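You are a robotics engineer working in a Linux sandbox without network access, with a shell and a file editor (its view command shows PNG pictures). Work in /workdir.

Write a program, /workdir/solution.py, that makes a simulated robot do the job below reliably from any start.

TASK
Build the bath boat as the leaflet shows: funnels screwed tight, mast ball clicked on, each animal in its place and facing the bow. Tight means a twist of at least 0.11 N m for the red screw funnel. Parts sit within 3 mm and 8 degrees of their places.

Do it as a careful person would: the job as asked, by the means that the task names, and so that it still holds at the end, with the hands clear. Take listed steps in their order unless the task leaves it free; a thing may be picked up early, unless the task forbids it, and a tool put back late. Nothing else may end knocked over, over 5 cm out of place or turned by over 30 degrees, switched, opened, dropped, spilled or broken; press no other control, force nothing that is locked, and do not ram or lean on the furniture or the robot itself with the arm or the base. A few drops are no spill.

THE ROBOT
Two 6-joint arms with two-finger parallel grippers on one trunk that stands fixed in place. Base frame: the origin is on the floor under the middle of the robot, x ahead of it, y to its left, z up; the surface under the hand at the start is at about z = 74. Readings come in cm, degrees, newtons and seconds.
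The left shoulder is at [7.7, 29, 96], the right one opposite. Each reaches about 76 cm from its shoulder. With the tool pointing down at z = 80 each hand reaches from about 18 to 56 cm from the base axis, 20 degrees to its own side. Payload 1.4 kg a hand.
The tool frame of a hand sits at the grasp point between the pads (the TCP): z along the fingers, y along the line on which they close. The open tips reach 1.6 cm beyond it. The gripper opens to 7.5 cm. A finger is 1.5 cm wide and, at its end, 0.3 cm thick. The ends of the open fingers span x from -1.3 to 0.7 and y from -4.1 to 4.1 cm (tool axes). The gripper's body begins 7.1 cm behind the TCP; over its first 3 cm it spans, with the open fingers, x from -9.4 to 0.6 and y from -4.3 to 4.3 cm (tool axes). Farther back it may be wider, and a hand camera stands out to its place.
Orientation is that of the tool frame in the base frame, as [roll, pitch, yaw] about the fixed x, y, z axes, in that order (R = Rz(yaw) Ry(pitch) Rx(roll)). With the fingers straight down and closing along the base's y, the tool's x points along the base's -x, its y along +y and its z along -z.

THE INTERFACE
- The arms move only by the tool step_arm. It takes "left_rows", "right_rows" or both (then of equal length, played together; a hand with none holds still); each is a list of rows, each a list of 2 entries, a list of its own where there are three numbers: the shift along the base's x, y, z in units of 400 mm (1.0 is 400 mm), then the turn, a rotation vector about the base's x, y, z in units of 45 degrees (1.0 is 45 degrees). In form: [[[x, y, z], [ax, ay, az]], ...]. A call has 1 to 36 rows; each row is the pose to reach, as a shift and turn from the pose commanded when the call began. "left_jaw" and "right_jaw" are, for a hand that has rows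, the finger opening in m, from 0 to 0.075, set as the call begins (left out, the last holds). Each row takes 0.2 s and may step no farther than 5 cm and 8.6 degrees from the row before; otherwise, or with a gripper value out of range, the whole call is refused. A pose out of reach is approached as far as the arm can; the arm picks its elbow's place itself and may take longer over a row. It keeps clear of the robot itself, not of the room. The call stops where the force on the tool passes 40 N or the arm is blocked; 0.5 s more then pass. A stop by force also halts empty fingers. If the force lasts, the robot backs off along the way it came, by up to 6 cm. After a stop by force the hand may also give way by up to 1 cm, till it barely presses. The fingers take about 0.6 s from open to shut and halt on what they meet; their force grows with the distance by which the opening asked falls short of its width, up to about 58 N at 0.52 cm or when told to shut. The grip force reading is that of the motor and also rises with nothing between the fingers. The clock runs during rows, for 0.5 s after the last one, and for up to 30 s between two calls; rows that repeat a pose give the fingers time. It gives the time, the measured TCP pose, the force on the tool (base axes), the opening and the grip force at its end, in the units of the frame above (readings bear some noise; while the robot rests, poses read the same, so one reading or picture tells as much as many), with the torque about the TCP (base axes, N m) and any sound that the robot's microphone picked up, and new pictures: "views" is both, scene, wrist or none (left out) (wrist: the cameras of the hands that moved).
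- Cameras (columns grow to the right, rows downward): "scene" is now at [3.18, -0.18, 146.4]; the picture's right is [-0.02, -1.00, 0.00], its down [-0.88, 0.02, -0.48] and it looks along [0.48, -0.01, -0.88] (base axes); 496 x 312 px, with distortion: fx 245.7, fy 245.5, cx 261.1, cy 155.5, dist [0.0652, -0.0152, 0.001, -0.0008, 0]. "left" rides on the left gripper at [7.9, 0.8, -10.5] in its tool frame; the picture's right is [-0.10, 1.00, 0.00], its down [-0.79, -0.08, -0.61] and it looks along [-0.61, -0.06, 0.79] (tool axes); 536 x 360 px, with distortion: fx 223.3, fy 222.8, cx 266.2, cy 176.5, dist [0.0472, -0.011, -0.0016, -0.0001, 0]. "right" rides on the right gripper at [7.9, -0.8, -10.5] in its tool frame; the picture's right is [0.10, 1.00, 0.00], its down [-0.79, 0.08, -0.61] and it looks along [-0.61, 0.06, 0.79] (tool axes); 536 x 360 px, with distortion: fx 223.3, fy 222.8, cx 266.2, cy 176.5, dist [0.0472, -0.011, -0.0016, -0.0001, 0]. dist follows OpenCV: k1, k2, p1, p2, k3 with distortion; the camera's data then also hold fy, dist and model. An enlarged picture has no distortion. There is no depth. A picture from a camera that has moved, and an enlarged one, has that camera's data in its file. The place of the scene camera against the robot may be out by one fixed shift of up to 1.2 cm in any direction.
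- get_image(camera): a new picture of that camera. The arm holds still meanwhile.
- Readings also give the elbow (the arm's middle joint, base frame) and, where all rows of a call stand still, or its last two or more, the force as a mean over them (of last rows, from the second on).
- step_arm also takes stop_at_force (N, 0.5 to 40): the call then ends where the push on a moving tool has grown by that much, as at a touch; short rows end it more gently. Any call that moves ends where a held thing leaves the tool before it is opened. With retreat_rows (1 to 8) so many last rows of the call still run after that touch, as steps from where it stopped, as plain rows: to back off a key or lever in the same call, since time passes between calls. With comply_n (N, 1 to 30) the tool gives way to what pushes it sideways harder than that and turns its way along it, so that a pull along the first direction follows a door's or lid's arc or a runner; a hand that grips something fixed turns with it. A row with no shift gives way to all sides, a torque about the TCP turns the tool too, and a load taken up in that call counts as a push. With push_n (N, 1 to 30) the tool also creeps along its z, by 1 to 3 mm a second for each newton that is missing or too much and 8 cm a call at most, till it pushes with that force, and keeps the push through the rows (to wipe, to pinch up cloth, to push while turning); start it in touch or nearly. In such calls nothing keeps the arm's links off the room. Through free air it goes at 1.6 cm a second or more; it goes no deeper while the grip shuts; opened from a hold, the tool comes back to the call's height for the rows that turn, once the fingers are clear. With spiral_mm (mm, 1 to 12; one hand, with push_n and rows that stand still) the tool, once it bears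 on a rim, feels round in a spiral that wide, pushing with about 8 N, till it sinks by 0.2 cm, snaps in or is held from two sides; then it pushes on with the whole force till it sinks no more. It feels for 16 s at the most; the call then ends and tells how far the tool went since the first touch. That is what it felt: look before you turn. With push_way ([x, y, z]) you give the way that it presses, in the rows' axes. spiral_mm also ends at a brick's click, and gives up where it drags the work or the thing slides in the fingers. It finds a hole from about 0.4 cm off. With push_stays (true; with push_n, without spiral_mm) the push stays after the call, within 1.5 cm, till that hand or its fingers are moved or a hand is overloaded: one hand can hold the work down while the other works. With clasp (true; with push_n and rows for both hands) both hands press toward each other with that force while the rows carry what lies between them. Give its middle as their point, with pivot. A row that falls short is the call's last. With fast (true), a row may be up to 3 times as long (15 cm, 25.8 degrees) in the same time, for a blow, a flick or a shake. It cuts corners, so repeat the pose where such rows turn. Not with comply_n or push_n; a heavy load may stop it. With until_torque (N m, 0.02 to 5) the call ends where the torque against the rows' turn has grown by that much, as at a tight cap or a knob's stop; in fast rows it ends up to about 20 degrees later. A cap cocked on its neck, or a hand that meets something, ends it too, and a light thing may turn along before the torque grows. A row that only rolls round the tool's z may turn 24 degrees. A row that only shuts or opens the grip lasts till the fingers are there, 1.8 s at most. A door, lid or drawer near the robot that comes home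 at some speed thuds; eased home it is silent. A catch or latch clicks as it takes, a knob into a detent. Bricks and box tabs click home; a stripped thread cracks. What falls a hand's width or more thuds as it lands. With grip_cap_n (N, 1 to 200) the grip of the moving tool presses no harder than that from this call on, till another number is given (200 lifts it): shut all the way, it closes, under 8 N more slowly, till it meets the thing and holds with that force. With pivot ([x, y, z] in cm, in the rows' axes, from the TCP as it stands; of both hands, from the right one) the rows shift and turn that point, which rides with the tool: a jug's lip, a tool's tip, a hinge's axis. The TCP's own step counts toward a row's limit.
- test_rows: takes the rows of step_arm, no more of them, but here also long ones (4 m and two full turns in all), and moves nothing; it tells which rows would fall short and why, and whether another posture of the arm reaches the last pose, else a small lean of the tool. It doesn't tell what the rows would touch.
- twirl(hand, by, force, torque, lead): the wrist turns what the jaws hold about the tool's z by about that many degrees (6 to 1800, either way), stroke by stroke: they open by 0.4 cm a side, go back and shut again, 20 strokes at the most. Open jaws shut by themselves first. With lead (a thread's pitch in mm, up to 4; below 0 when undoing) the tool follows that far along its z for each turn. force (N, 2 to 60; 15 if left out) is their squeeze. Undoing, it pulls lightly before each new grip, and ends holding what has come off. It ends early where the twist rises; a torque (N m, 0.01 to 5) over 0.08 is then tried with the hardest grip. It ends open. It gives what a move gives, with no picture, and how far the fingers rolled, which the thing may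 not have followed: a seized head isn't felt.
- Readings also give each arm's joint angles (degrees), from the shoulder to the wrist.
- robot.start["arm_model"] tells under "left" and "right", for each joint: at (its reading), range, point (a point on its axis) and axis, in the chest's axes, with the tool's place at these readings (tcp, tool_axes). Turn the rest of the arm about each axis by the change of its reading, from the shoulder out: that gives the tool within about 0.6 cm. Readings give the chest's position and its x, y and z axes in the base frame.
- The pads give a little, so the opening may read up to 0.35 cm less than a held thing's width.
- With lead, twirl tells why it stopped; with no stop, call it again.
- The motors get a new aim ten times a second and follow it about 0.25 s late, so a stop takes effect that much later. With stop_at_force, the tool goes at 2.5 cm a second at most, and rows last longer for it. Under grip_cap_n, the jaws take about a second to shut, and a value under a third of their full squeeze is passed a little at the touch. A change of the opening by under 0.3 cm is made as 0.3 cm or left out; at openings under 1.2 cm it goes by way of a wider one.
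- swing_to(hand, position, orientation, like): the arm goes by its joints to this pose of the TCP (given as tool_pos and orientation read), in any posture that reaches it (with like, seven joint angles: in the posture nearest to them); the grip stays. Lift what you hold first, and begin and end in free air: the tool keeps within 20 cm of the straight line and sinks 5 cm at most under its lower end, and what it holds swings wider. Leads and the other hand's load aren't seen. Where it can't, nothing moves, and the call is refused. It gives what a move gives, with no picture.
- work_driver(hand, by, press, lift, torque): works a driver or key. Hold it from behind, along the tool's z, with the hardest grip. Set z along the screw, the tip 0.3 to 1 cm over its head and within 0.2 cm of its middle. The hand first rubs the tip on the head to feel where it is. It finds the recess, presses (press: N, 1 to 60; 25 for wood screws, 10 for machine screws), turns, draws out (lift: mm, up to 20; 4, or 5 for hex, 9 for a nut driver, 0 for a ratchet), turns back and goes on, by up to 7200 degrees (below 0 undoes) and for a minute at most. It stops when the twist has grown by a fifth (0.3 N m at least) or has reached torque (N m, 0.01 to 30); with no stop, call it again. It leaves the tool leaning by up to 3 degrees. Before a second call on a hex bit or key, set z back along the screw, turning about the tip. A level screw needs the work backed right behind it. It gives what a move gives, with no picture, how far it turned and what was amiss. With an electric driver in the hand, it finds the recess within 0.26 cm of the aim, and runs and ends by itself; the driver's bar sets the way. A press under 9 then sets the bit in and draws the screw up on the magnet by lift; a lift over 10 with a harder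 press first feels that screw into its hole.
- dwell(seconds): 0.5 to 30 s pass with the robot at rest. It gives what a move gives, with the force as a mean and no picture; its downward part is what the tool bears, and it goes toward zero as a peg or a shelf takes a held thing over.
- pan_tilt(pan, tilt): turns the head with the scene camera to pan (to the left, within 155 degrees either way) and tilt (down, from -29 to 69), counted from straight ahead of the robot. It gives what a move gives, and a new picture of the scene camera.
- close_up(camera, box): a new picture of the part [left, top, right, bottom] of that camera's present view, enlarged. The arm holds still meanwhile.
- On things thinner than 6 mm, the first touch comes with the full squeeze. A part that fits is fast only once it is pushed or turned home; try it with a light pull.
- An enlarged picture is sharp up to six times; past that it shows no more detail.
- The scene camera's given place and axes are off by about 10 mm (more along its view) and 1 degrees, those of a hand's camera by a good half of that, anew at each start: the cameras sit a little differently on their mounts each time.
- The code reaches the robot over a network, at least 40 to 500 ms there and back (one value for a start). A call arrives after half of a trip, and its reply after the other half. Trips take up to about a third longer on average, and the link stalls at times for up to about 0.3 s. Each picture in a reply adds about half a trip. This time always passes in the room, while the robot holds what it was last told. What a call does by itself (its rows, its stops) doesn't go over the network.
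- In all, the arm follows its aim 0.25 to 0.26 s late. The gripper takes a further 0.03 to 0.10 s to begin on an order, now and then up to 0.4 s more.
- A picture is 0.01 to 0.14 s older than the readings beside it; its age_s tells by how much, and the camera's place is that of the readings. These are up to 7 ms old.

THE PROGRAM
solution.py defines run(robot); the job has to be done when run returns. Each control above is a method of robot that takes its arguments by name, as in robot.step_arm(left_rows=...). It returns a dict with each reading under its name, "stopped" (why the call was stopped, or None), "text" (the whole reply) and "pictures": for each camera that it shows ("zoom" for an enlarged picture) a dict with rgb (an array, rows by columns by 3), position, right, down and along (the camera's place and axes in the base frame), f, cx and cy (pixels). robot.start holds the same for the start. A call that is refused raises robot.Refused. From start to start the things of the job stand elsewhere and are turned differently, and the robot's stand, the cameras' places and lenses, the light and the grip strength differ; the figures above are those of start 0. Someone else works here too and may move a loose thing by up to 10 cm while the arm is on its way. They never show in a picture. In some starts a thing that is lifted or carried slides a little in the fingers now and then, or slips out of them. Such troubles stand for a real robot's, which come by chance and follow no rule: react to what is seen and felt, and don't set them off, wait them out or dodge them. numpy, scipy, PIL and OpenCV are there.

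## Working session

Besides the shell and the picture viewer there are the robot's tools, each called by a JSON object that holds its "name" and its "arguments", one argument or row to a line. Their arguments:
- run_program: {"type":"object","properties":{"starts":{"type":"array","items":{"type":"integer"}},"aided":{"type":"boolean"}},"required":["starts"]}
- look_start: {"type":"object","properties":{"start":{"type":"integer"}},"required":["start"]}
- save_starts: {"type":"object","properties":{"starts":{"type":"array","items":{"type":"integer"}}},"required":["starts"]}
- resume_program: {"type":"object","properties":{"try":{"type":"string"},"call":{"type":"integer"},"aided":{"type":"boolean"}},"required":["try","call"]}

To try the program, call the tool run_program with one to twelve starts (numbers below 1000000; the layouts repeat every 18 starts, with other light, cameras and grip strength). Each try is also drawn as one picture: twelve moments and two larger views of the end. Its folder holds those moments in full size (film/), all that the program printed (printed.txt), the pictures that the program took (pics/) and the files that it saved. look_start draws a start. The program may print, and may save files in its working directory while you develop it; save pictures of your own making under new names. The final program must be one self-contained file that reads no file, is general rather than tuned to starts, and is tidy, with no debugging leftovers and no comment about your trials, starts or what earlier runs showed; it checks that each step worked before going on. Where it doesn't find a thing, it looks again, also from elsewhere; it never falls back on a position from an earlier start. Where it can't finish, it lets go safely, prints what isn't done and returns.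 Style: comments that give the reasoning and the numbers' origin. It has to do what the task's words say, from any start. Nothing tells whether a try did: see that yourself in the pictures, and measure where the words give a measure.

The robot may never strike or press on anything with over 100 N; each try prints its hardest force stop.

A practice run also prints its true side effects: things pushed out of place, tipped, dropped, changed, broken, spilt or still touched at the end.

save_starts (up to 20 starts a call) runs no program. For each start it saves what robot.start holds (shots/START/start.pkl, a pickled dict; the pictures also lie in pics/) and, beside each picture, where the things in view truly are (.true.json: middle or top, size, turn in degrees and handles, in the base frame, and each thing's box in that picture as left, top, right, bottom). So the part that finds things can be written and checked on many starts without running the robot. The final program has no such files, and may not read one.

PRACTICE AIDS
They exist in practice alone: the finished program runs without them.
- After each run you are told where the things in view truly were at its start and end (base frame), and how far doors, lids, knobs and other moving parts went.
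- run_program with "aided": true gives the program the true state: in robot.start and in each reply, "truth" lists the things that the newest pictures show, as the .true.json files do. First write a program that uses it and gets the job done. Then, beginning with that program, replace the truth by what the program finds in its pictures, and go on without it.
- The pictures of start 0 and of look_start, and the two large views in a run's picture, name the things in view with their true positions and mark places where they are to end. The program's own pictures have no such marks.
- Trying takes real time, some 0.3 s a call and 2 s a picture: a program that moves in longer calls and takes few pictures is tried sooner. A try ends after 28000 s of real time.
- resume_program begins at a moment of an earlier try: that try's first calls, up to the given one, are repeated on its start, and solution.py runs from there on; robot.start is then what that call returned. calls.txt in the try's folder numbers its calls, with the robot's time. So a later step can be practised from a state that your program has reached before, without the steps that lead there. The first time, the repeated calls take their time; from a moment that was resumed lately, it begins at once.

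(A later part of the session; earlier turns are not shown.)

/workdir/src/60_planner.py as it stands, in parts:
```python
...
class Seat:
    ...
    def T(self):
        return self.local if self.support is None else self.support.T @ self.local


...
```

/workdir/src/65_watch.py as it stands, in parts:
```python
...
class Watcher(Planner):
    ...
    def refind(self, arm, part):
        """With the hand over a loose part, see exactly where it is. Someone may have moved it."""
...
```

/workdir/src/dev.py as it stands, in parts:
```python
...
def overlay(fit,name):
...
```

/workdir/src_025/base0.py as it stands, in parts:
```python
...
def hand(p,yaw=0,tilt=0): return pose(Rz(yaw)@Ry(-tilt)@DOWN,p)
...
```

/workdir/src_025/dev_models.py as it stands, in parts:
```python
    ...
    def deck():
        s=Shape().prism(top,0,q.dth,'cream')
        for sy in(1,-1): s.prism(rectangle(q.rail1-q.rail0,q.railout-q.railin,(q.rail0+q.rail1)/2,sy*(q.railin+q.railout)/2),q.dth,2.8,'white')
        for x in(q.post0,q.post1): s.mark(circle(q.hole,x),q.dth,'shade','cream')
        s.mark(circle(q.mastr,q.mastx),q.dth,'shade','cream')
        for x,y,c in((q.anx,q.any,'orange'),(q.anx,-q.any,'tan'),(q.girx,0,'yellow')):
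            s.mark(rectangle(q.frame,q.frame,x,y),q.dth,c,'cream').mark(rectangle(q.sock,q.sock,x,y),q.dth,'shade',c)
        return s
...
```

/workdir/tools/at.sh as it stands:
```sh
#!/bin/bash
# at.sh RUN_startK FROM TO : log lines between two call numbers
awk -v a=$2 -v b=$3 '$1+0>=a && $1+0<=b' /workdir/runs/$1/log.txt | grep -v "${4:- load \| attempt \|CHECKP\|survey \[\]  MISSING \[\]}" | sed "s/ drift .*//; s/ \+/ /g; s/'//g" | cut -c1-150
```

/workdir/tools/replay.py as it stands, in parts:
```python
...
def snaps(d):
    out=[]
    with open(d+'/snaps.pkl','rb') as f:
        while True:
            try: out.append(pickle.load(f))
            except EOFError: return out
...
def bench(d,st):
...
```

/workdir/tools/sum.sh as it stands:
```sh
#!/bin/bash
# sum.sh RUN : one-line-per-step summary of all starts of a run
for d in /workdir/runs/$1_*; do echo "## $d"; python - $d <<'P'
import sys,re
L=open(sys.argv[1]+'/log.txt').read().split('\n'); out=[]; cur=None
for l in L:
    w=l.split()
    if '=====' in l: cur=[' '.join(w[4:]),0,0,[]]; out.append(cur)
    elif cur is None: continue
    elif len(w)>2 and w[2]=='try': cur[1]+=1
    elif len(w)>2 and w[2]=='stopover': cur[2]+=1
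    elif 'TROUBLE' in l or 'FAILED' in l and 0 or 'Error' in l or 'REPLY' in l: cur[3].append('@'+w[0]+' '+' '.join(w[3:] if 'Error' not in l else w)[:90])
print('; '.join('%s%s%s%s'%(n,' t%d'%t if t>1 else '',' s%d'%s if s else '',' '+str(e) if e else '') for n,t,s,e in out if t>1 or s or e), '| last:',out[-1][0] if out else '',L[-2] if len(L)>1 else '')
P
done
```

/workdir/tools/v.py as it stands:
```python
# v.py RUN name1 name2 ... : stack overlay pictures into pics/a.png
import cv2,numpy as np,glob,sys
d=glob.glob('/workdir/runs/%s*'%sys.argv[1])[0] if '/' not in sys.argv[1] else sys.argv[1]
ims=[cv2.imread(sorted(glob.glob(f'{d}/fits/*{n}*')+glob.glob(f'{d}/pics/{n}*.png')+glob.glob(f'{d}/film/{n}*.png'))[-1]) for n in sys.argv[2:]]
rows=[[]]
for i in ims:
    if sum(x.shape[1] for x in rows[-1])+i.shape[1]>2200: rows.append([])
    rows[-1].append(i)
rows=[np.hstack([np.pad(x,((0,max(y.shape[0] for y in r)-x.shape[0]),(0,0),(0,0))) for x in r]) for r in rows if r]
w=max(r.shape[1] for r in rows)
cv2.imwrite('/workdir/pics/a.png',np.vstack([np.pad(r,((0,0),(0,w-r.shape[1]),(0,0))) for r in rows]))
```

{"name": "run_program", "arguments": {
  "starts": [49,51,52,53,54,55,56,57,59,60,61,79]
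}}

```text
start 49: the program ran to its end; ended at 2441 s after 1416 calls; force stops 0; side effects: none; picture: runs/032_start49/film.png
truly, at the start (base frame, cm): blue boat hull middle [52.2, 3.7, 80.1], turned -87.0 degrees; steel ballast bar middle [37.3, 26.8, 74.8], turned -27.0 degrees; red paddle wheel middle [35.7, 35.7, 76.1], turned 179.0 degrees; cream boat deck middle [34.0, 4.5, 75.4], turned -100.0 degrees; white boat cabin middle [55.2, 31.2, 76.0], turned -94.0 degrees; green cabin roof middle [40.4, 53.4, 74.5], turned -163.0 degrees; brown boat mast middle [38.8, -34.1, 80.3], turned -91.0 degrees; striped lifebuoy middle [51.3, -20.5, 74.6], turned 78.0 degrees; striped lifebuoy middle [30.7, -23.1, 74.6], turned 178.0 degrees; yellow pennant middle [28.6, -38.9, 75.5], turned 5.0 degrees; giraffe body middle [30.0, -33.4, 77.4], turned 82.0 degrees; giraffe head middle [41.4, -17.7, 75.8], turned 11.0 degrees; lion body middle [71.3, -3.5, 76.3], turned -99.0 degrees; lion head middle [62.6, -28.4, 75.8], turned -5.0 degrees; fox body middle [40.6, -39.3, 76.3], turned 41.0 degrees; fox head middle [41.7, -27.9, 75.7], turned -128.0 degrees
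truly, at the end (base frame, cm): blue boat hull middle [34.3, 0.9, 80.1], turned -90.0 degrees; red paddle wheel middle [34.3, 15.4, 77.3], turned 90.0 degrees; cream boat deck middle [34.4, -1.3, 79.9], turned -90.0 degrees; white boat cabin middle [34.3, 6.2, 81.9], turned -90.0 degrees; green cabin roof middle [34.4, 6.1, 84.4], turned 90.0 degrees; brown boat mast middle [34.4, -6.0, 85.2], turned -46.0 degrees; striped lifebuoy middle [34.2, -6.1, 82.3], turned 3.0 degrees; yellow pennant middle [34.3, -4.7, 88.9], turned -89.0 degrees; giraffe body middle [34.4, -11.0, 82.3], turned 0.0 degrees; giraffe head middle [34.4, -11.4, 86.7], turned -89.0 degrees; lion body middle [31.6, -1.4, 81.2], turned 90.0 degrees; lion head middle [31.5, -1.6, 84.5], turned -90.0 degrees; fox body middle [37.1, -1.3, 81.2], turned 0.0 degrees; fox head middle [37.1, -1.8, 84.4], turned -90.0 degrees; red screw funnel middle [34.3, 3.5, 86.7], turned 76.0 degrees; red screw funnel middle [34.3, 8.9, 86.7], turned 142.0 degrees
BUILT

start 51: the program ran to its end; ended at 2425 s after 1358 calls; force stops 0; side effects: none; picture: runs/032_start51/film.png
truly, at the start (base frame, cm): blue boat hull middle [53.8, 7.4, 80.1], turned -89.0 degrees; steel ballast bar middle [49.3, 47.1, 74.8], turned 123.0 degrees; red paddle wheel middle [36.1, 26.4, 76.1], turned 164.0 degrees; cream boat deck middle [38.6, 5.0, 75.4], turned -85.0 degrees; white boat cabin middle [64.5, 31.4, 76.0], turned 25.0 degrees; green cabin roof middle [49.3, 29.4, 74.5], turned -167.0 degrees; brown boat mast middle [40.0, -33.1, 80.3], turned -120.0 degrees; striped lifebuoy middle [69.7, 2.2, 74.6], turned 120.0 degrees; striped lifebuoy middle [43.6, -18.9, 74.6], turned 41.0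 degrees; yellow pennant middle [67.3, -26.3, 75.5], turned 134.0 degrees; giraffe body middle [46.6, -25.3, 77.4], turned 90.0 degrees; giraffe head middle [57.1, -30.4, 75.8], turned -52.0 degrees; lion body middle [33.0, -29.7, 76.3], turned 13.0 degrees; lion head middle [33.5, -13.8, 75.8], turned -142.0 degrees; fox body middle [64.8, -15.2, 76.3], turned -10.0 degrees; fox head middle [65.0, 16.2, 75.7], turned 61.0 degrees
truly, at the end (base frame, cm): blue boat hull middle [37.1, 4.7, 80.1], turned -91.0 degrees; red paddle wheel middle [37.6, 19.3, 77.3], turned 89.0 degrees; cream boat deck middle [37.2, 2.4, 79.9], turned -91.0 degrees; white boat cabin middle [37.3, 10.0, 81.9], turned -91.0 degrees; green cabin roof middle [37.3, 9.9, 84.4], turned 89.0 degrees; brown boat mast middle [37.1, -2.3, 85.2], turned -74.0 degrees; striped lifebuoy middle [37.0, -2.3, 82.3], turned -16.0 degrees; striped lifebuoy middle [37.1, -2.2, 81.1], turned -37.0 degrees; yellow pennant middle [37.1, -0.9, 88.9], turned -94.0 degrees; giraffe body middle [36.9, -7.3, 82.3], turned -1.0 degrees; giraffe head middle [36.9, -7.6, 86.7], turned -90.0 degrees; lion body middle [34.3, 2.4, 81.2], turned -91.0 degrees; lion head middle [34.3, 2.3, 84.5], turned -91.0 degrees; fox body middle [40.0, 2.3, 81.2], turned -91.0 degrees; fox head middle [40.0, 1.8, 84.4], turned -90.0 degrees; red screw funnel middle [37.3, 12.7, 86.7], turned -179.0 degrees
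BUILT

start 52: the program ran to its end; ended at 2400 s after 1350 calls; force stops 0; side effects: none; picture: runs/032_start52/film.png
truly, at the start (base frame, cm): blue boat hull middle [54.1, -5.2, 80.1], turned -90.0 degrees; steel ballast bar middle [35.4, 19.3, 74.8], turned 38.0 degrees; red paddle wheel middle [40.8, 35.2, 76.1], turned -158.0 degrees; cream boat deck middle [38.4, -3.0, 75.4], turned 97.0 degrees; white boat cabin middle [57.1, 25.5, 76.0], turned -111.0 degrees; green cabin roof middle [47.5, 20.6, 74.5], turned 82.0 degrees; brown boat mast middle [48.1, -40.6, 80.3], turned -117.0 degrees; striped lifebuoy middle [49.2, -26.9, 74.6], turned 74.0 degrees; striped lifebuoy middle [57.2, -48.7, 74.6], turned 29.0 degrees; yellow pennant middle [42.0, -26.1, 75.5], turned 120.0 degrees; giraffe body middle [42.3, -31.8, 77.4], turned 173.0 degrees; giraffe head middle [35.2, -43.3, 75.8], turned -109.0 degrees; lion body middle [66.7, -28.6, 76.3], turned 37.0 degrees; lion head middle [67.5, -21.4, 75.8], turned 36.0 degrees; fox body middle [48.7, -49.7, 76.3], turned 148.0 degrees; fox head middle [58.4, -26.3, 75.7], turned 118.0 degrees
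truly, at the end (base frame, cm): blue boat hull middle [34.5, -1.1, 80.1], turned -90.0 degrees; red paddle wheel middle [34.5, 13.5, 77.3], turned 90.0 degrees; cream boat deck middle [34.6, -3.4, 79.9], turned -90.0 degrees; white boat cabin middle [34.5, 4.1, 81.9], turned -90.0 degrees; green cabin roof middle [34.5, 4.1, 84.4], turned 90.0 degrees; brown boat mast middle [34.5, -8.1, 85.2], turned -71.0 degrees; striped lifebuoy middle [34.5, -8.2, 81.1], turned 71.0 degrees; striped lifebuoy middle [34.5, -8.2, 82.3], turned -62.0 degrees; yellow pennant middle [34.5, -6.6, 88.9], turned -91.0 degrees; giraffe body middle [34.6, -13.1, 82.3], turned -180.0 degrees; giraffe head middle [34.7, -13.4, 86.7], turned -89.0 degrees; lion body middle [31.8, -3.4, 81.2], turned 90.0 degrees; lion head middle [31.8, -3.5, 84.5], turned -90.0 degrees; fox body middle [37.4, -3.4, 81.2], turned -90.0 degrees; fox head middle [37.4, -3.9, 84.4], turned -90.0 degrees; red screw funnel middle [34.5, 6.9, 86.7], turned -96.0 degrees
BUILT

start 53: the program ran to its end; ended at 2237 s after 1351 calls; force stops 0; side effects: none; picture: runs/032_start53/film.png
truly, at the start (base frame, cm): blue boat hull middle [55.3, -5.2, 80.1], turned -98.0 degrees; steel ballast bar middle [37.0, 23.7, 74.8], turned 107.0 degrees; red paddle wheel middle [47.4, 40.6, 76.1], turned 56.0 degrees; cream boat deck middle [36.3, -4.8, 75.4], turned -85.0 degrees; white boat cabin middle [54.5, 19.7, 76.0], turned 35.0 degrees; green cabin roof middle [43.9, 20.5, 74.5], turned -90.0 degrees; brown boat mast middle [45.4, -45.2, 80.3], turned -79.0 degrees; striped lifebuoy middle [30.5, -38.2, 74.6], turned 164.0 degrees; striped lifebuoy middle [54.7, -55.6, 74.6], turned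 97.0 degrees; yellow pennant middle [38.1, -24.4, 75.5], turned 159.0 degrees; giraffe body middle [51.1, -41.5, 77.4], turned -37.0 degrees; giraffe head middle [56.5, -29.1, 75.8], turned -123.0 degrees; lion body middle [45.1, -52.0, 76.3], turned 139.0 degrees; lion head middle [38.1, -41.4, 75.8], turned 23.0 degrees; fox body middle [73.1, -35.0, 76.3], turned 179.0 degrees; fox head middle [76.2, -23.2, 75.7], turned -119.0 degrees
truly, at the end (base frame, cm): blue boat hull middle [34.4, 1.5, 80.1], turned -94.0 degrees; red paddle wheel middle [35.5, 16.0, 77.3], turned -94.0 degrees; cream boat deck middle [34.3, -0.7, 79.9], turned -94.0 degrees; white boat cabin middle [34.8, 6.7, 81.9], turned -94.0 degrees; green cabin roof middle [34.9, 6.7, 84.4], turned -94.0 degrees; brown boat mast middle [33.9, -5.4, 85.2], turned -26.0 degrees; striped lifebuoy middle [33.7, -5.5, 81.1], turned 125.0 degrees; striped lifebuoy middle [33.7, -5.4, 82.3], turned -27.0 degrees; yellow pennant middle [33.9, -4.1, 88.9], turned -94.0 degrees; giraffe body middle [33.6, -10.4, 82.3], turned -94.0 degrees; giraffe head middle [33.5, -10.7, 86.7], turned -94.0 degrees; lion body middle [31.5, -0.6, 81.2], turned -95.0 degrees; lion head middle [31.5, -0.8, 84.5], turned -95.0 degrees; fox body middle [37.1, -1.1, 81.2], turned 176.0 degrees; fox head middle [37.1, -1.6, 84.4], turned -93.0 degrees; red screw funnel middle [35.0, 9.4, 86.7], turned 84.0 degrees
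BUILT

start 54: the program ran to its end; ended at 2235 s after 1365 calls; force stops 0; side effects: none; picture: runs/032_start54/film.png
truly, at the start (base frame, cm): blue boat hull middle [51.8, -2.7, 80.1], turned -97.0 degrees; steel ballast bar middle [49.9, 30.5, 74.8], turned -75.0 degrees; red paddle wheel middle [24.3, 23.5, 76.1], turned 135.0 degrees; cream boat deck middle [28.9, -2.5, 75.4], turned 102.0 degrees; white boat cabin middle [48.1, 40.9, 76.0], turned 56.0 degrees; green cabin roof middle [36.1, 32.1, 74.5], turned -123.0 degrees; brown boat mast middle [43.3, -48.2, 80.3], turned -65.0 degrees; striped lifebuoy middle [33.2, -48.1, 74.6], turned 124.0 degrees; striped lifebuoy middle [39.0, -42.7, 74.6], turned 176.0 degrees; yellow pennant middle [49.4, -34.1, 75.5], turned -26.0 degrees; giraffe body middle [49.1, -25.3, 77.4], turned -117.0 degrees; giraffe head middle [23.9, -24.6, 75.8], turned -31.0 degrees; lion body middle [33.7, -29.8, 76.3], turned -132.0 degrees; lion head middle [22.2, -31.6, 75.8], turned -106.0 degrees; fox body middle [45.3, -41.5, 76.3], turned -164.0 degrees; fox head middle [66.9, -38.8, 75.7], turned 4.0 degrees
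truly, at the end (base frame, cm): blue boat hull middle [34.8, 0.2, 80.1], turned -101.0 degrees; red paddle wheel middle [37.9, 14.5, 77.3], turned -102.0 degrees; cream boat deck middle [34.4, -2.0, 79.9], turned -101.0 degrees; white boat cabin middle [35.8, 5.4, 81.9], turned -101.0 degrees; green cabin roof middle [35.9, 5.4, 84.4], turned 78.0 degrees; brown boat mast middle [33.4, -6.6, 85.2], turned -3.0 degrees; striped lifebuoy middle [33.3, -6.6, 81.1], turned 129.0 degrees; striped lifebuoy middle [33.3, -6.6, 82.3], turned 107.0 degrees; yellow pennant middle [33.7, -5.2, 88.9], turned -101.0 degrees; giraffe body middle [32.5, -11.5, 82.3], turned 169.0 degrees; giraffe head middle [32.5, -11.8, 86.7], turned -101.0 degrees; lion body middle [31.6, -1.6, 81.2], turned -11.0 degrees; lion head middle [31.6, -1.7, 84.5], turned -102.0 degrees; fox body middle [37.1, -2.7, 81.2], turned -101.0 degrees; fox head middle [36.9, -3.2, 84.4], turned -102.0 degrees; red screw funnel middle [36.4, 8.0, 86.7], turned 28.0 degrees
BUILT

start 55: the program ran to its end; ended at 2388 s after 1334 calls; force stops 0; side effects: none; picture: runs/032_start55/film.png
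truly, at the start (base frame, cm): blue boat hull middle [64.5, -5.6, 80.1], turned 11.0 degrees; steel ballast bar middle [60.0, 19.1, 74.8], turned 126.0 degrees; red paddle wheel middle [49.1, 41.6, 76.1], turned 153.0 degrees; cream boat deck middle [35.4, -7.0, 75.4], turned -91.0 degrees; white boat cabin middle [37.1, 18.9, 76.0], turned -28.0 degrees; green cabin roof middle [50.2, 23.2, 74.5], turned -130.0 degrees; brown boat mast middle [32.4, -33.8, 80.3], turned -82.0 degrees; striped lifebuoy middle [36.1, -44.2, 74.6], turned 106.0 degrees; yellow pennant middle [51.4, -24.5, 75.5], turned 179.0 degrees; giraffe head middle [47.2, -49.6, 75.8], turned -119.0 degrees; lion body middle [71.9, -22.8, 76.3], turned -42.0 degrees; lion head middle [44.1, -39.5, 75.8], turned -35.0 degrees; fox body middle [44.5, -25.1, 76.3], turned -58.0 degrees; fox head middle [51.6, 11.4, 75.7], turned 6.0 degrees; red screw funnel middle [45.5, 7.9, 75.8], turned -110.0 degrees; red screw funnel middle [62.1, 39.0, 75.8], turned -22.0 degrees
truly, at the end (base frame, cm): blue boat hull middle [33.3, -3.8, 80.1], turned -97.0 degrees; red paddle wheel middle [35.1, 10.7, 77.3], turned 83.0 degrees; cream boat deck middle [33.1, -6.1, 79.9], turned -97.0 degrees; white boat cabin middle [34.1, 1.4, 81.9], turned -97.0 degrees; green cabin roof middle [34.1, 1.4, 84.4], turned 83.0 degrees; brown boat mast middle [32.4, -10.8, 85.2], turned -40.0 degrees; striped lifebuoy middle [32.6, -10.7, 81.1], turned 68.0 degrees; striped lifebuoy middle [32.5, -10.6, 82.3], turned 174.0 degrees; yellow pennant middle [32.5, -9.5, 88.9], turned -94.0 degrees; giraffe body middle [31.8, -15.7, 82.3], turned 83.0 degrees; giraffe head middle [31.8, -16.0, 86.7], turned -97.0 degrees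; lion body middle [30.3, -5.8, 81.2], turned 173.0 degrees; lion head middle [30.2, -5.9, 84.5], turned -97.0 degrees; fox body middle [35.9, -6.5, 81.2], turned -97.0 degrees; fox head middle [35.8, -7.0, 84.4], turned -97.0 degrees; red screw funnel middle [33.7, -1.2, 86.7], turned -57.0 degrees
BUILT

start 56: the program ran to its end; ended at 2321 s after 1362 calls; force stops 0; side effects: none; picture: runs/032_start56/film.png
truly, at the start (base frame, cm): blue boat hull middle [51.8, -6.9, 80.1], turned -94.0 degrees; steel ballast bar middle [27.6, 24.1, 74.8], turned -97.0 degrees; red paddle wheel middle [54.2, 29.1, 76.1], turned -40.0 degrees; cream boat deck middle [35.4, -5.9, 75.4], turned -82.0 degrees; white boat cabin middle [33.8, 32.5, 76.0], turned -16.0 degrees; green cabin roof middle [37.1, 21.5, 74.5], turned 35.0 degrees; brown boat mast middle [39.4, -37.2, 80.3], turned -83.0 degrees; striped lifebuoy middle [38.8, -43.4, 74.6], turned 113.0 degrees; striped lifebuoy middle [66.0, -27.5, 74.6], turned -107.0 degrees; yellow pennant middle [37.1, -31.1, 75.5], turned -140.0 degrees; giraffe body middle [45.5, -45.0, 77.4], turned -128.0 degrees; giraffe head middle [48.1, -57.9, 75.8], turned 165.0 degrees; lion body middle [48.4, -28.3, 76.3], turned 144.0 degrees; lion head middle [68.5, -35.1, 75.8], turned 3.0 degrees; fox body middle [51.2, -34.5, 76.3], turned 91.0 degrees; fox head middle [28.6, -41.1, 75.7], turned 52.0 degrees
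truly, at the end (base frame, cm): blue boat hull middle [34.5, -1.6, 80.1], turned -97.0 degrees; red paddle wheel middle [36.2, 12.9, 77.3], turned -97.0 degrees; cream boat deck middle [34.3, -3.9, 79.9], turned -96.0 degrees; white boat cabin middle [35.2, 3.6, 81.9], turned -96.0 degrees; green cabin roof middle [35.2, 3.6, 84.4], turned -97.0 degrees; brown boat mast middle [33.8, -8.7, 85.2], turned -29.0 degrees; striped lifebuoy middle [33.8, -8.5, 81.1], turned 107.0 degrees; striped lifebuoy middle [33.8, -8.5, 82.3], turned -47.0 degrees; yellow pennant middle [34.0, -7.4, 88.9], turned -96.0 degrees; giraffe body middle [33.1, -13.4, 82.3], turned -97.0 degrees; giraffe head middle [33.1, -13.9, 86.7], turned -97.0 degrees; lion body middle [31.5, -3.6, 81.2], turned -96.0 degrees; lion head middle [31.5, -3.7, 84.5], turned -97.0 degrees; fox body middle [37.1, -4.2, 81.2], turned -5.0 degrees; fox head middle [37.1, -4.7, 84.4], turned -95.0 degrees; red screw funnel middle [34.8, 1.0, 86.7], turned 72.0 degrees
BUILT

start 57: the program ran to its end; ended at 2432 s after 1457 calls; force stops 0; side effects: none; picture: runs/032_start57/film.png
truly, at the start (base frame, cm): blue boat hull middle [60.9, -5.7, 80.1], turned -82.0 degrees; steel ballast bar middle [65.2, 35.8, 74.8], turned 32.0 degrees; red paddle wheel middle [64.0, 25.9, 76.1], turned -119.0 degrees; cream boat deck middle [43.2, -6.0, 75.4], turned -83.0 degrees; white boat cabin middle [54.8, 41.0, 76.0], turned -131.0 degrees; green cabin roof middle [52.1, 20.6, 74.5], turned 102.0 degrees; brown boat mast middle [51.6, -41.7, 80.3], turned -116.0 degrees; striped lifebuoy middle [47.1, -24.8, 74.6], turned -173.0 degrees; striped lifebuoy middle [71.0, -46.4, 74.6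], turned -52.0 degrees; yellow pennant middle [39.1, -43.1, 75.5], turned 54.0 degrees; giraffe body middle [54.0, -36.4, 77.4], turned -10.0 degrees; giraffe head middle [73.5, -33.0, 75.8], turned 20.0 degrees; lion body middle [63.3, -31.3, 76.3], turned -92.0 degrees; lion head middle [55.0, -30.3, 75.8], turned -4.0 degrees; fox body middle [40.6, -29.8, 76.3], turned -96.0 degrees; fox head middle [49.3, -30.0, 75.7], turned 175.0 degrees
truly, at the end (base frame, cm): blue boat hull middle [39.7, 0.2, 80.1], turned -95.0 degrees; red paddle wheel middle [41.1, 14.7, 77.3], turned 85.0 degrees; cream boat deck middle [39.4, -2.0, 79.9], turned -95.0 degrees; white boat cabin middle [40.2, 5.4, 81.9], turned 85.0 degrees; green cabin roof middle [40.2, 5.4, 84.4], turned 85.0 degrees; brown boat mast middle [39.0, -6.8, 85.2], turned -76.0 degrees; striped lifebuoy middle [39.0, -6.8, 81.1], turned -95.0 degrees; striped lifebuoy middle [38.9, -6.7, 82.3], turned -43.0 degrees; yellow pennant middle [39.0, -5.3, 88.9], turned -95.0 degrees; giraffe body middle [38.5, -11.6, 82.3], turned 85.0 degrees; giraffe head middle [38.4, -12.0, 86.7], turned -94.0 degrees; lion body middle [36.6, -1.9, 81.2], turned 175.0 degrees; lion head middle [36.6, -2.0, 84.5], turned -96.0 degrees; fox body middle [42.3, -2.3, 81.2], turned -95.0 degrees; fox head middle [42.2, -2.7, 84.4], turned -95.0 degrees; red screw funnel middle [40.4, 8.1, 86.7], turned 173.0 degrees
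BUILT

start 59: the program ran to its end; ended at 2433 s after 1463 calls; force stops 0; side effects: none; picture: runs/032_start59/film.png
truly, at the start (base frame, cm): blue boat hull middle [52.9, 5.1, 80.1], turned -91.0 degrees; steel ballast bar middle [35.3, 24.9, 74.8], turned 69.0 degrees; red paddle wheel middle [36.4, 34.7, 76.1], turned -117.0 degrees; cream boat deck middle [38.0, 5.0, 75.4], turned -87.0 degrees; white boat cabin middle [64.3, 19.5, 76.0], turned 102.0 degrees; green cabin roof middle [57.2, 32.1, 74.5], turned 80.0 degrees; brown boat mast middle [32.5, -23.5, 80.3], turned -77.0 degrees; striped lifebuoy middle [59.0, -29.3, 74.6], turned -159.0 degrees; striped lifebuoy middle [56.8, -18.2, 74.6], turned 106.0 degrees; yellow pennant middle [39.6, -36.6, 75.5], turned 158.0 degrees; giraffe body middle [66.6, 2.9, 77.4], turned 78.0 degrees; giraffe head middle [63.8, -19.8, 75.8], turned -74.0 degrees; lion body middle [48.5, -31.5, 76.3], turned -162.0 degrees; lion head middle [70.1, -3.8, 75.8], turned 159.0 degrees; fox body middle [37.5, -12.9, 76.3], turned -115.0 degrees; fox head middle [39.2, -18.8, 75.7], turned 162.0 degrees
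truly, at the end (base frame, cm): blue boat hull middle [34.1, 6.5, 80.1], turned -91.0 degrees; red paddle wheel middle [34.4, 21.1, 77.3], turned 88.0 degrees; cream boat deck middle [34.1, 4.2, 79.9], turned -91.0 degrees; white boat cabin middle [34.2, 11.8, 81.9], turned 88.0 degrees; green cabin roof middle [34.3, 11.7, 84.4], turned 88.0 degrees; brown boat mast middle [34.1, -0.5, 85.2], turned -46.0 degrees; striped lifebuoy middle [34.2, -0.6, 82.3], turned -130.0 degrees; striped lifebuoy middle [34.1, -0.6, 81.1], turned 136.0 degrees; yellow pennant middle [34.1, 0.8, 88.9], turned -90.0 degrees; giraffe body middle [34.0, -5.4, 82.3], turned 89.0 degrees; giraffe head middle [34.1, -5.8, 86.7], turned -90.0 degrees; lion body middle [31.4, 4.1, 81.2], turned 0.0 degrees; lion head middle [31.4, 4.0, 84.5], turned -90.0 degrees; fox body middle [36.9, 4.0, 81.2], turned -91.0 degrees; fox head middle [37.0, 3.5, 84.4], turned -91.0 degrees; red screw funnel middle [34.3, 14.5, 86.7], turned -72.0 degrees
BUILT

start 60: the program ran to its end; ended at 2649 s after 1439 calls; force stops 0; side effects: none; picture: runs/032_start60/film.png
truly, at the start (base frame, cm): blue boat hull middle [68.9, -3.7, 80.1], turned 5.0 degrees; steel ballast bar middle [45.8, 17.7, 74.8], turned 117.0 degrees; red paddle wheel middle [34.8, 21.2, 76.1], turned -168.0 degrees; cream boat deck middle [37.6, -1.2, 75.4], turned -87.0 degrees; white boat cabin middle [49.4, 32.9, 76.0], turned 6.0 degrees; green cabin roof middle [61.6, 25.9, 74.5], turned 60.0 degrees; brown boat mast middle [54.8, -41.4, 80.3], turned -116.0 degrees; striped lifebuoy middle [68.4, -39.7, 74.6], turned 166.0 degrees; striped lifebuoy middle [43.0, -26.0, 74.6], turned 90.0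 degrees; yellow pennant middle [43.8, -33.3, 75.5], turned 24.0 degrees; giraffe body middle [50.0, -52.6, 77.4], turned -162.0 degrees; giraffe head middle [36.3, -28.2, 75.8], turned 119.0 degrees; lion body middle [56.4, -27.6, 76.3], turned 6.0 degrees; lion head middle [56.9, -48.6, 75.8], turned -34.0 degrees; fox body middle [76.3, -27.2, 76.3], turned -169.0 degrees; fox head middle [67.7, -23.6, 75.7], turned -79.0 degrees
truly, at the end (base frame, cm): blue boat hull middle [34.0, -2.1, 80.1], turned -95.0 degrees; red paddle wheel middle [35.1, 12.4, 77.3], turned 85.0 degrees; cream boat deck middle [33.9, -4.3, 79.9], turned -95.0 degrees; white boat cabin middle [34.5, 3.1, 81.9], turned -95.0 degrees; green cabin roof middle [34.5, 3.1, 84.4], turned 85.0 degrees; brown boat mast middle [33.5, -9.1, 85.2], turned -78.0 degrees; striped lifebuoy middle [33.6, -9.0, 82.3], turned -153.0 degrees; striped lifebuoy middle [33.5, -8.9, 81.1], turned 57.0 degrees; yellow pennant middle [33.7, -7.8, 88.9], turned -98.0 degrees; giraffe body middle [33.1, -14.0, 82.3], turned 85.0 degrees; giraffe head middle [33.0, -14.4, 86.7], turned -95.0 degrees; lion body middle [31.1, -4.3, 81.2], turned -94.0 degrees; lion head middle [31.1, -4.4, 84.5], turned -94.0 degrees; fox body middle [36.6, -4.6, 81.2], turned 175.0 degrees; fox head middle [36.5, -5.1, 84.4], turned -94.0 degrees; red screw funnel middle [34.2, 0.4, 86.7], turned 158.0 degrees
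BUILT

start 61: the program ran to its end; ended at 2386 s after 1476 calls; force stops 0; side effects: none; picture: runs/032_start61/film.png
truly, at the start (base frame, cm): blue boat hull middle [54.1, 4.8, 80.1], turned -90.0 degrees; steel ballast bar middle [38.0, 29.5, 74.8], turned -2.0 degrees; red paddle wheel middle [33.1, 39.3, 76.1], turned -7.0 degrees; cream boat deck middle [37.3, 5.0, 75.4], turned -90.0 degrees; white boat cabin middle [52.7, 30.1, 76.0], turned 138.0 degrees; green cabin roof middle [56.2, 56.1, 74.5], turned 72.0 degrees; brown boat mast middle [47.2, -28.7, 80.3], turned -119.0 degrees; striped lifebuoy middle [40.4, -18.1, 74.6], turned 140.0 degrees; striped lifebuoy middle [71.3, 4.6, 74.6], turned 93.0 degrees; yellow pennant middle [71.0, -14.1, 75.5], turned 78.0 degrees; giraffe body middle [46.8, -20.7, 77.4], turned 146.0 degrees; giraffe head middle [68.7, -35.6, 75.8], turned 81.0 degrees; lion body middle [40.5, -26.7, 76.3], turned -21.0 degrees; lion head middle [57.0, -24.8, 75.8], turned -137.0 degrees; fox body middle [50.3, -34.6, 76.3], turned -19.0 degrees; fox head middle [31.6, -26.4, 75.7], turned -147.0 degrees
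truly, at the end (base frame, cm): blue boat hull middle [33.5, -0.4, 80.1], turned -93.0 degrees; red paddle wheel middle [34.3, 14.1, 77.3], turned -93.0 degrees; cream boat deck middle [33.4, -2.6, 79.9], turned -93.0 degrees; white boat cabin middle [33.8, 4.9, 81.9], turned 87.0 degrees; green cabin roof middle [33.8, 4.8, 84.4], turned -93.0 degrees; brown boat mast middle [33.1, -7.3, 85.2], turned -78.0 degrees; striped lifebuoy middle [33.2, -7.1, 81.1], turned -165.0 degrees; striped lifebuoy middle [33.2, -7.3, 82.3], turned 173.0 degrees; yellow pennant middle [33.2, -6.0, 88.9], turned -90.0 degrees; giraffe body middle [33.0, -12.2, 82.3], turned 87.0 degrees; giraffe head middle [33.0, -12.7, 86.7], turned -91.0 degrees; lion body middle [30.6, -2.6, 81.2], turned -3.0 degrees; lion head middle [30.7, -2.7, 84.5], turned -93.0 degrees; fox body middle [36.3, -2.8, 81.2], turned -93.0 degrees; fox head middle [36.3, -3.3, 84.4], turned -92.0 degrees; red screw funnel middle [33.9, 7.6, 86.7], turned -88.0 degrees
BUILT

start 79: the program ran to its end; ended at 1764 s after 1062 calls; force stops 0; side effects: none; picture: runs/032_start79/film.png
truly, at the start (base frame, cm): blue boat hull middle [54.1, 4.8, 80.1], turned -90.0 degrees; steel ballast bar middle [38.0, 29.5, 74.8], turned -2.0 degrees; red paddle wheel middle [33.1, 39.3, 76.1], turned -7.0 degrees; cream boat deck middle [37.3, 5.0, 75.4], turned -90.0 degrees; white boat cabin middle [52.7, 30.1, 76.0], turned 138.0 degrees; green cabin roof middle [56.2, 56.1, 74.5], turned 72.0 degrees; brown boat mast middle [47.2, -28.7, 80.3], turned -119.0 degrees; striped lifebuoy middle [40.4, -18.1, 74.6], turned 140.0 degrees; striped lifebuoy middle [71.3, 4.6, 74.6], turned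 93.0 degrees; yellow pennant middle [71.0, -14.1, 75.5], turned 78.0 degrees; giraffe body middle [46.8, -20.7, 77.4], turned 146.0 degrees; giraffe head middle [68.7, -35.6, 75.8], turned 81.0 degrees; lion body middle [40.5, -26.7, 76.3], turned -21.0 degrees; lion head middle [57.0, -24.8, 75.8], turned -137.0 degrees; fox body middle [50.3, -34.6, 76.3], turned -19.0 degrees; fox head middle [31.6, -26.4, 75.7], turned -147.0 degrees
truly, at the end (base frame, cm): blue boat hull middle [33.4, 0.7, 80.1], turned -93.0 degrees; red paddle wheel middle [34.2, 15.3, 77.3], turned -93.0 degrees; cream boat deck middle [33.3, -1.5, 79.9], turned -93.0 degrees; white boat cabin middle [33.7, 5.9, 81.9], turned 88.0 degrees; green cabin roof middle [33.7, 5.9, 84.4], turned -93.0 degrees; brown boat mast middle [33.1, -6.3, 85.2], turned -75.0 degrees; striped lifebuoy middle [33.0, -6.3, 81.1], turned 34.0 degrees; striped lifebuoy middle [73.1, 4.0, 74.6], turned 111.0 degrees; yellow pennant middle [71.0, -14.1, 75.5], turned 78.0 degrees; giraffe body middle [46.8, -20.7, 77.4], turned 146.0 degrees; giraffe head middle [68.7, -35.6, 75.8], turned 81.0 degrees; lion body middle [40.5, -26.7, 76.3], turned -21.0 degrees; lion head middle [57.0, -24.8, 75.8], turned -137.0 degrees; fox body middle [50.3, -34.6, 76.3], turned -19.0 degrees; fox head middle [31.6, -26.4, 75.7], turned -147.0 degrees; red screw funnel middle [33.8, 8.7, 86.7], turned -80.0 degrees
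FAILED ['buoy'] the buoy is out of reach
```

```bash
cd /workdir; tools/sum.sh 032 | cut -c1-600; tools/at.sh 032_start79 935 1010 | head -30; grep -n "grip buoy\|come down buoy\|refind buoy" runs/032_start61/log.txt | cut -c1-170
```

```text
## /workdir/runs/032_start49
ballast t10; cabin ["@343 the cabin isn't where it was"]; roof ['@400 something has been moved']; pennant t3; ball t2 ['@1053 heard: snap']; lion body s1; lion head t2 s1 | last: end 1416 2441 end, real 2890 s
## /workdir/runs/032_start51
ballast t2; deck ["@266 the deck isn't where it was"]; buoy s1; ball ['@983 heard: snap']; lion body s1; fox body s1; lion head s1 | last: end 1358 2425 end, real 2892 s
## /workdir/runs/032_start52
ballast t4; deck s1 ["@277 the deck isn't where it was"]; ball ['@1009 heard: snap']; lion body s1; lion head s1 | last: end 1350 2400 end, real 2836 s
## /workdir/runs/032_start53
ballast t4; ball ['@973 heard: snap']; fox body s1; lion head t2 s1 ["@1169 the lion head isn't where it was"]; fox head s1 | last: end 1351 2237 end, real 2712 s
## /workdir/runs/032_start54
ballast t7; deck ['@280 something has been moved']; ball t2 ['@988 heard: snap']; lion body s1; lion head s1; fox head s1 | last: end 1365 2235 end, real 2683 s
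## /workdir/runs/032_start55
ballast s1; ball ['@968 heard: snap']; lion body s1; lion head s1; end ["@1296 the pennant doesn't point aft"] | last: end 1334 2388 end, real 2775 s
## /workdir/runs/032_start56
ballast t3; buoy ["@797 the buoy isn't where it was"]; ball s1 ['@984 heard: snap']; lion body t2 s1; lion head s1; fox head s1 | last: end 1362 2321 end, real 2785 s
## /workdir/runs/032_start57
ballast t5 s1; funnel t6; buoy s1; ball ['@1064 heard: snap']; lion body s1; fox body t2; giraffe head s1; lion head s1 | last: end 1457 2432 end, real 2896 s
## /workdir/runs/032_start59
cabin s1; mast ['@803 the boat has been moved']; ball ['@1021 heard: snap']; giraffe body s1; lion body s1; giraffe head t3 s1; lion head s1 | last: end 1463 2433 end, real 2961 s
## /workdir/runs/032_start60
hull s1; funnel t10; ball t5 ['@1029 heard: snap']; lion body t2 s1; fox body s1; lion head s1; fox head s1 | last: end 1439 2648 end, real 3104 s
## /workdir/runs/032_start61
ballast t3; deck t2; funnel s1; buoy s1 ["@912 the buoy isn't where it was"]; pennant s1; ball t3 ['@1109 heard: snap']; lion body s1; giraffe head s1; end ["@1438 the pennant doesn't point aft"] | last: end 1476 2386 end, real 2830 s
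## /workdir/runs/032_start79
ballast t4; funnel s1; buoy ['@998 the fingers missed the buoy', '@1006 the buoy is out of reach', '@1009 the buoy is out of reach', '@1014 the buoy is out of reach', '@1022 the buoy is out of reach', '@1032 the buoy is out of reach', '@1041 the buoy is out of reach', '@1051 the buoy is out of reach', '@1061 the buoy is out of reach'] | last: buoy 1062 1764 end, real 2260 s
 937 1552 measure mast [0.05 0.05 0.42] 0.18 0.00 [0.87, 0.79, 0.79]
 938 1555 down mast [-0.04 0.04 0.03] 0.13 0.00
 944 1560 locate mast [4.84 0.08 0.47] y0.2 l0.1 0.89 hull 0.66 [33.95 -1.06 74. ] y-92.1 l0.0
 944 1560 confirm mast [0.04 0.08 0.07] 0.14 0.00 0.89
 945 1566 ===== 10 buoy
 951 1574 refind buoy 0.67 [-0.27 -0.19 0. ] [ 0. -0. -0.] 0.00
 954 1580 come down buoy [-0.21 -0.19 -0.14]
 955 1582 come down buoy [-0.03 -0.17 0.17]
 956 1584 grip buoy right 2.97 tilt 12.00 miss [-0.19 0.06 0.13] width 3.75 3.48 [ 27. 52. 70. 67. 7. -35.]
 962 1597 observer left -4.21 [-69. -27. 114. 41. -1. -4.]
 968 1606 measure buoy [-0.18 0.12 11.82] 1.97 0.00 [0.76, 0.72, 0.83, 0.00]
 973 1610 measure buoy [-0.05 0.11 12.11] 1.63 0.00 [0.81, 0.73, 0.83, 0.00]
 974 1614 try buoy 0 [-0.06 0.04 10.47] 0.10 0.00 entry 11.10 aside [0. 0.] [0. 0.]
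 978 1614 measure buoy [-0.08 0.04 10.46] 0.26 0.00 [0.83, 0.68, 0.83, 0.00]
 979 1622 down buoy [-0.09 -0.08 0. ] 0.15 0.00
 985 1625 locate buoy [-0.01 -0.11 1.75] y-0.8 l1.2 0.78 hull 0.00 [34.03 -1.29 74. ] y-92.1 l0.0
 985 1625 confirm buoy [-0.01 -0.11 0.15] 1.18 0.00 0.78
 986 1632 ===== 11 buoy
 993 1652 refind buoy 0.59 [ 0.17 -0.33 0. ] [-0. -0. 0.] 0.00
 996 1658 come down buoy [-0.05 0.02 -0.04]
 997 1660 grip buoy left 10.29 tilt 54.00 miss [-0.06 -0.01 0.02] width 3.75 0.00 [-22. 85. 17. 27. -6. -8.]
 998 1662 TROUBLE the fingers missed the buoy
1006 1686 refind buoy 0.36 [ 3.49 -1.17 -0. ] [-0. 0. 0.] 0.00
1006 1686 TROUBLE the buoy is out of reach
1009 1692 TROUBLE the buoy is out of reach
269: 862 1378 refind buoy 0.67 [ 0.09 -0.    0.  ] [-0.  0.  0.] 0.00
270: 865 1384 come down buoy [ 0.08 -0.07  0.06]
271: 866 1385 grip buoy right 2.50 tilt 12.00 miss [ 0.05 -0.08  0.07] width 3.75 3.45 [  8.  36. 102.  40. -11.  96.]
289: 908 1447 refind buoy 0.56 [ 0.91 -0.5  -0.  ] [-0.  0. -0.] 0.00
290: 912 1452 refind buoy 0.02 [ 4.34  0.19 -0.  ] [-0.  0. -0.] 0.00
294: 922 1470 refind buoy 0.47 [0.08 0.1  0.  ] [ 0. -0. -0.] 0.00
295: 925 1476 come down buoy [0.11 0.12 0.16]
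296: 926 1478 grip buoy right 5.09 tilt 54.00 miss [ 0.22 -0.05 -0.03] width 3.75 3.49 [23. 82. 22. 22. -5. -6.]
301: 943 1508 refind buoy 0.72 [-0.77  0.18  0.  ] [-0. -0.  0.] 0.00
302: 946 1514 come down buoy [-0.2   0.01 -0.2 ]
303: 947 1516 grip buoy right 3.07 tilt 12.00 miss [-0.15  0.05 -0.24] width 3.75 3.34 [-17.  64.  44.  82.   1.  -4.]
```

```bash
cd /workdir/tools && cat > t48.py <<'E'
from replay import *
import lib
from lib import overlay
F=lib.Fit; n=[0]
class G(F):
    def __init__(s,*a): F.__init__(s,*a); n[0]+=1; overlay(s,'r%d'%n[0])
lib.Fit=G
d='/workdir/runs/032_start79'
st=[s for s in snaps(d) if s['what']=='refind' and 985<s['n']<994][0]
B,a,k=bench(d,st); arm,p=a; print(p.T[:3,3],arm.errors[8:11],B.deck.T[:3,3],B.first_seen[0][:3,3],[q.T[:3,3] for q in B.parts if q.name in('pennant','giraffe head')])
B.refind(*a); print(p.T[:3,3],arm.drift,arm.camera.T[:3,3],arm.hand.T[:3,3])
E
python t48.py; cd ..; ls off/fits | tail -3;  python tools/v.py /workdir/off 0993_r1; grep -n "adjust\|head " runs/032_start79/log.txt | head -3
```

```text
[72.09  5.03 74.  ] [-0.53  0.17 -0.03] [34.03 -1.29 78.5 ] [38.3   4.99 74.  ] [array([ 72.2 , -12.32,  74.  ]), array([ 69.72, -35.56,  74.  ])]
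 993    0 refind buoy 0.59 [ 0.17 -0.33  0.  ] [-0. -0.  0.] 0.00
[72.25  4.7  74.  ] [-0.02  0.01 -0.04  0.    0.   -0.  ] [59.37  9.19 79.1 ] [70.56  5.5  79.13]
0993_r1.jpg
1004_c.jpg
1097_c.jpg
3:  37   10 survey [] giraffe head 0.69; buoy 0.64 MISSING []
10:  95  146 adjust [0.2 0.6 0.3 0.1 0.2 0.3 0.2 0.1 0.1 0.1 0.1 0.1 0.2 0.3] [ 0.3   0.14  0.03 -2.97  0.56  3.47  0.04  0.05 -0.53  0.17 -0.03  0.03 -0.45] [ 0.29  0.02  0.27 -0.14 -0.57  2.23  0.04  0.05  1.   -0.23  0.03 -0.27 -0.24]
11:  95  146 head [0. 0. 0.] [0. 0. 0.] 0.96 0.94
```

View /workdir/pics/a.png

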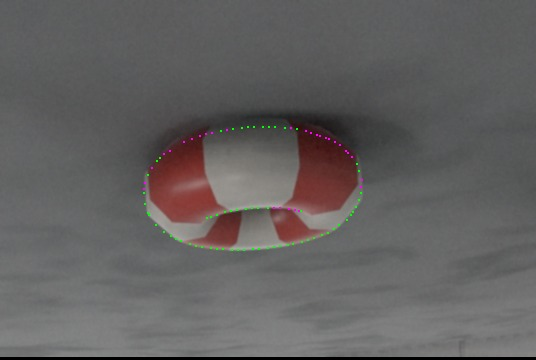

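```bash
cd /workdir && ls src tools runs | head -150 && wc -l src/*.py
```

```text
runs:
005_start0
006_start14
006_start2
006_start6
009_start13
009_start2
009_start3
009_start8
010_start0
010_start1
010_start11
010_start15
010_start4
010_start5
010_start7
011_start0
011_start5
012_start6
013_start2
014_start2
015_start2
016_start2
017_start2
018_start2
019_start2
020_start2
021_start2
022_start2
022_start4
022_start9
023_start13
023_start2
023_start4
023_start7
023_start9
024_start18
024_start19
024_start21
024_start23
024_start24
024_start26
024_start28
024_start32
025_start19
025_start23
025_start24
025_start26
025_start28
025_start32
026_start23
026_start24
027_start19
027_start20
027_start21
027_start22
027_start23
027_start24
027_start25
027_start27
028_start0
028_start1
029_start20
029_start21
029_start22
029_start23
029_start25
029_start29
029_start30
029_start31
029_start33
029_start34
029_start35
029_start36
030_start18
030_start19
031_start37
031_start38
031_start39
031_start40
031_start41
031_start42
031_start43
031_start44
031_start45
031_start46
031_start47
031_start48
032_start49
032_start51
032_start52
032_start53
032_start54
032_start55
032_start56
032_start57
032_start59
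032_start60
032_start61
032_start79

src:
10_geom.py
20_mesh.py
25_shapes.py
30_linkage.py
35_parts.py
40_vision.py
42_eyes.py
45_arm.py
50_room.py
55_bench.py
60_planner.py
65_watch.py
67_search.py
70_handling.py
80_job.py
90_run.py
base0.py
dev.py
dev_models.py
kin0.py
x_body.py
x_cal.py
x_cam.py
x_job.py
x_meet.py
x_pos.py
x_setup.py
x_str.py
x_tiles.py

tools:
at.sh
ba.py
build.py
ck.py
e50.py
ed.py
fake.py
fba.py
final.py
go.sh
lay.py
lib.py
lint.py
picmap.py
rect.py
refine.py
replay.py
   124 src/10_geom.py
   113 src/20_mesh.py
   182 src/25_shapes.py
    89 src/30_linkage.py
   165 src/35_parts.py
   360 src/40_vision.py
   247 src/42_eyes.py
   224 src/45_arm.py
   132 src/50_room.py
   220 src/55_bench.py
   217 src/60_planner.py
   228 src/65_watch.py
   106 src/67_search.py
   309 src/70_handling.py
   212 src/80_job.py
     8 src/90_run.py
    38 src/base0.py
   115 src/dev.py
   118 src/dev_models.py
    21 src/kin0.py
    20 src/x_body.py
    64 src/x_cal.py
    21 src/x_cam.py
    29 src/x_job.py
    22 src/x_meet.py
    39 src/x_pos.py
     2 src/x_setup.py
    16 src/x_str.py
    15 src/x_tiles.py
  3456 total
```

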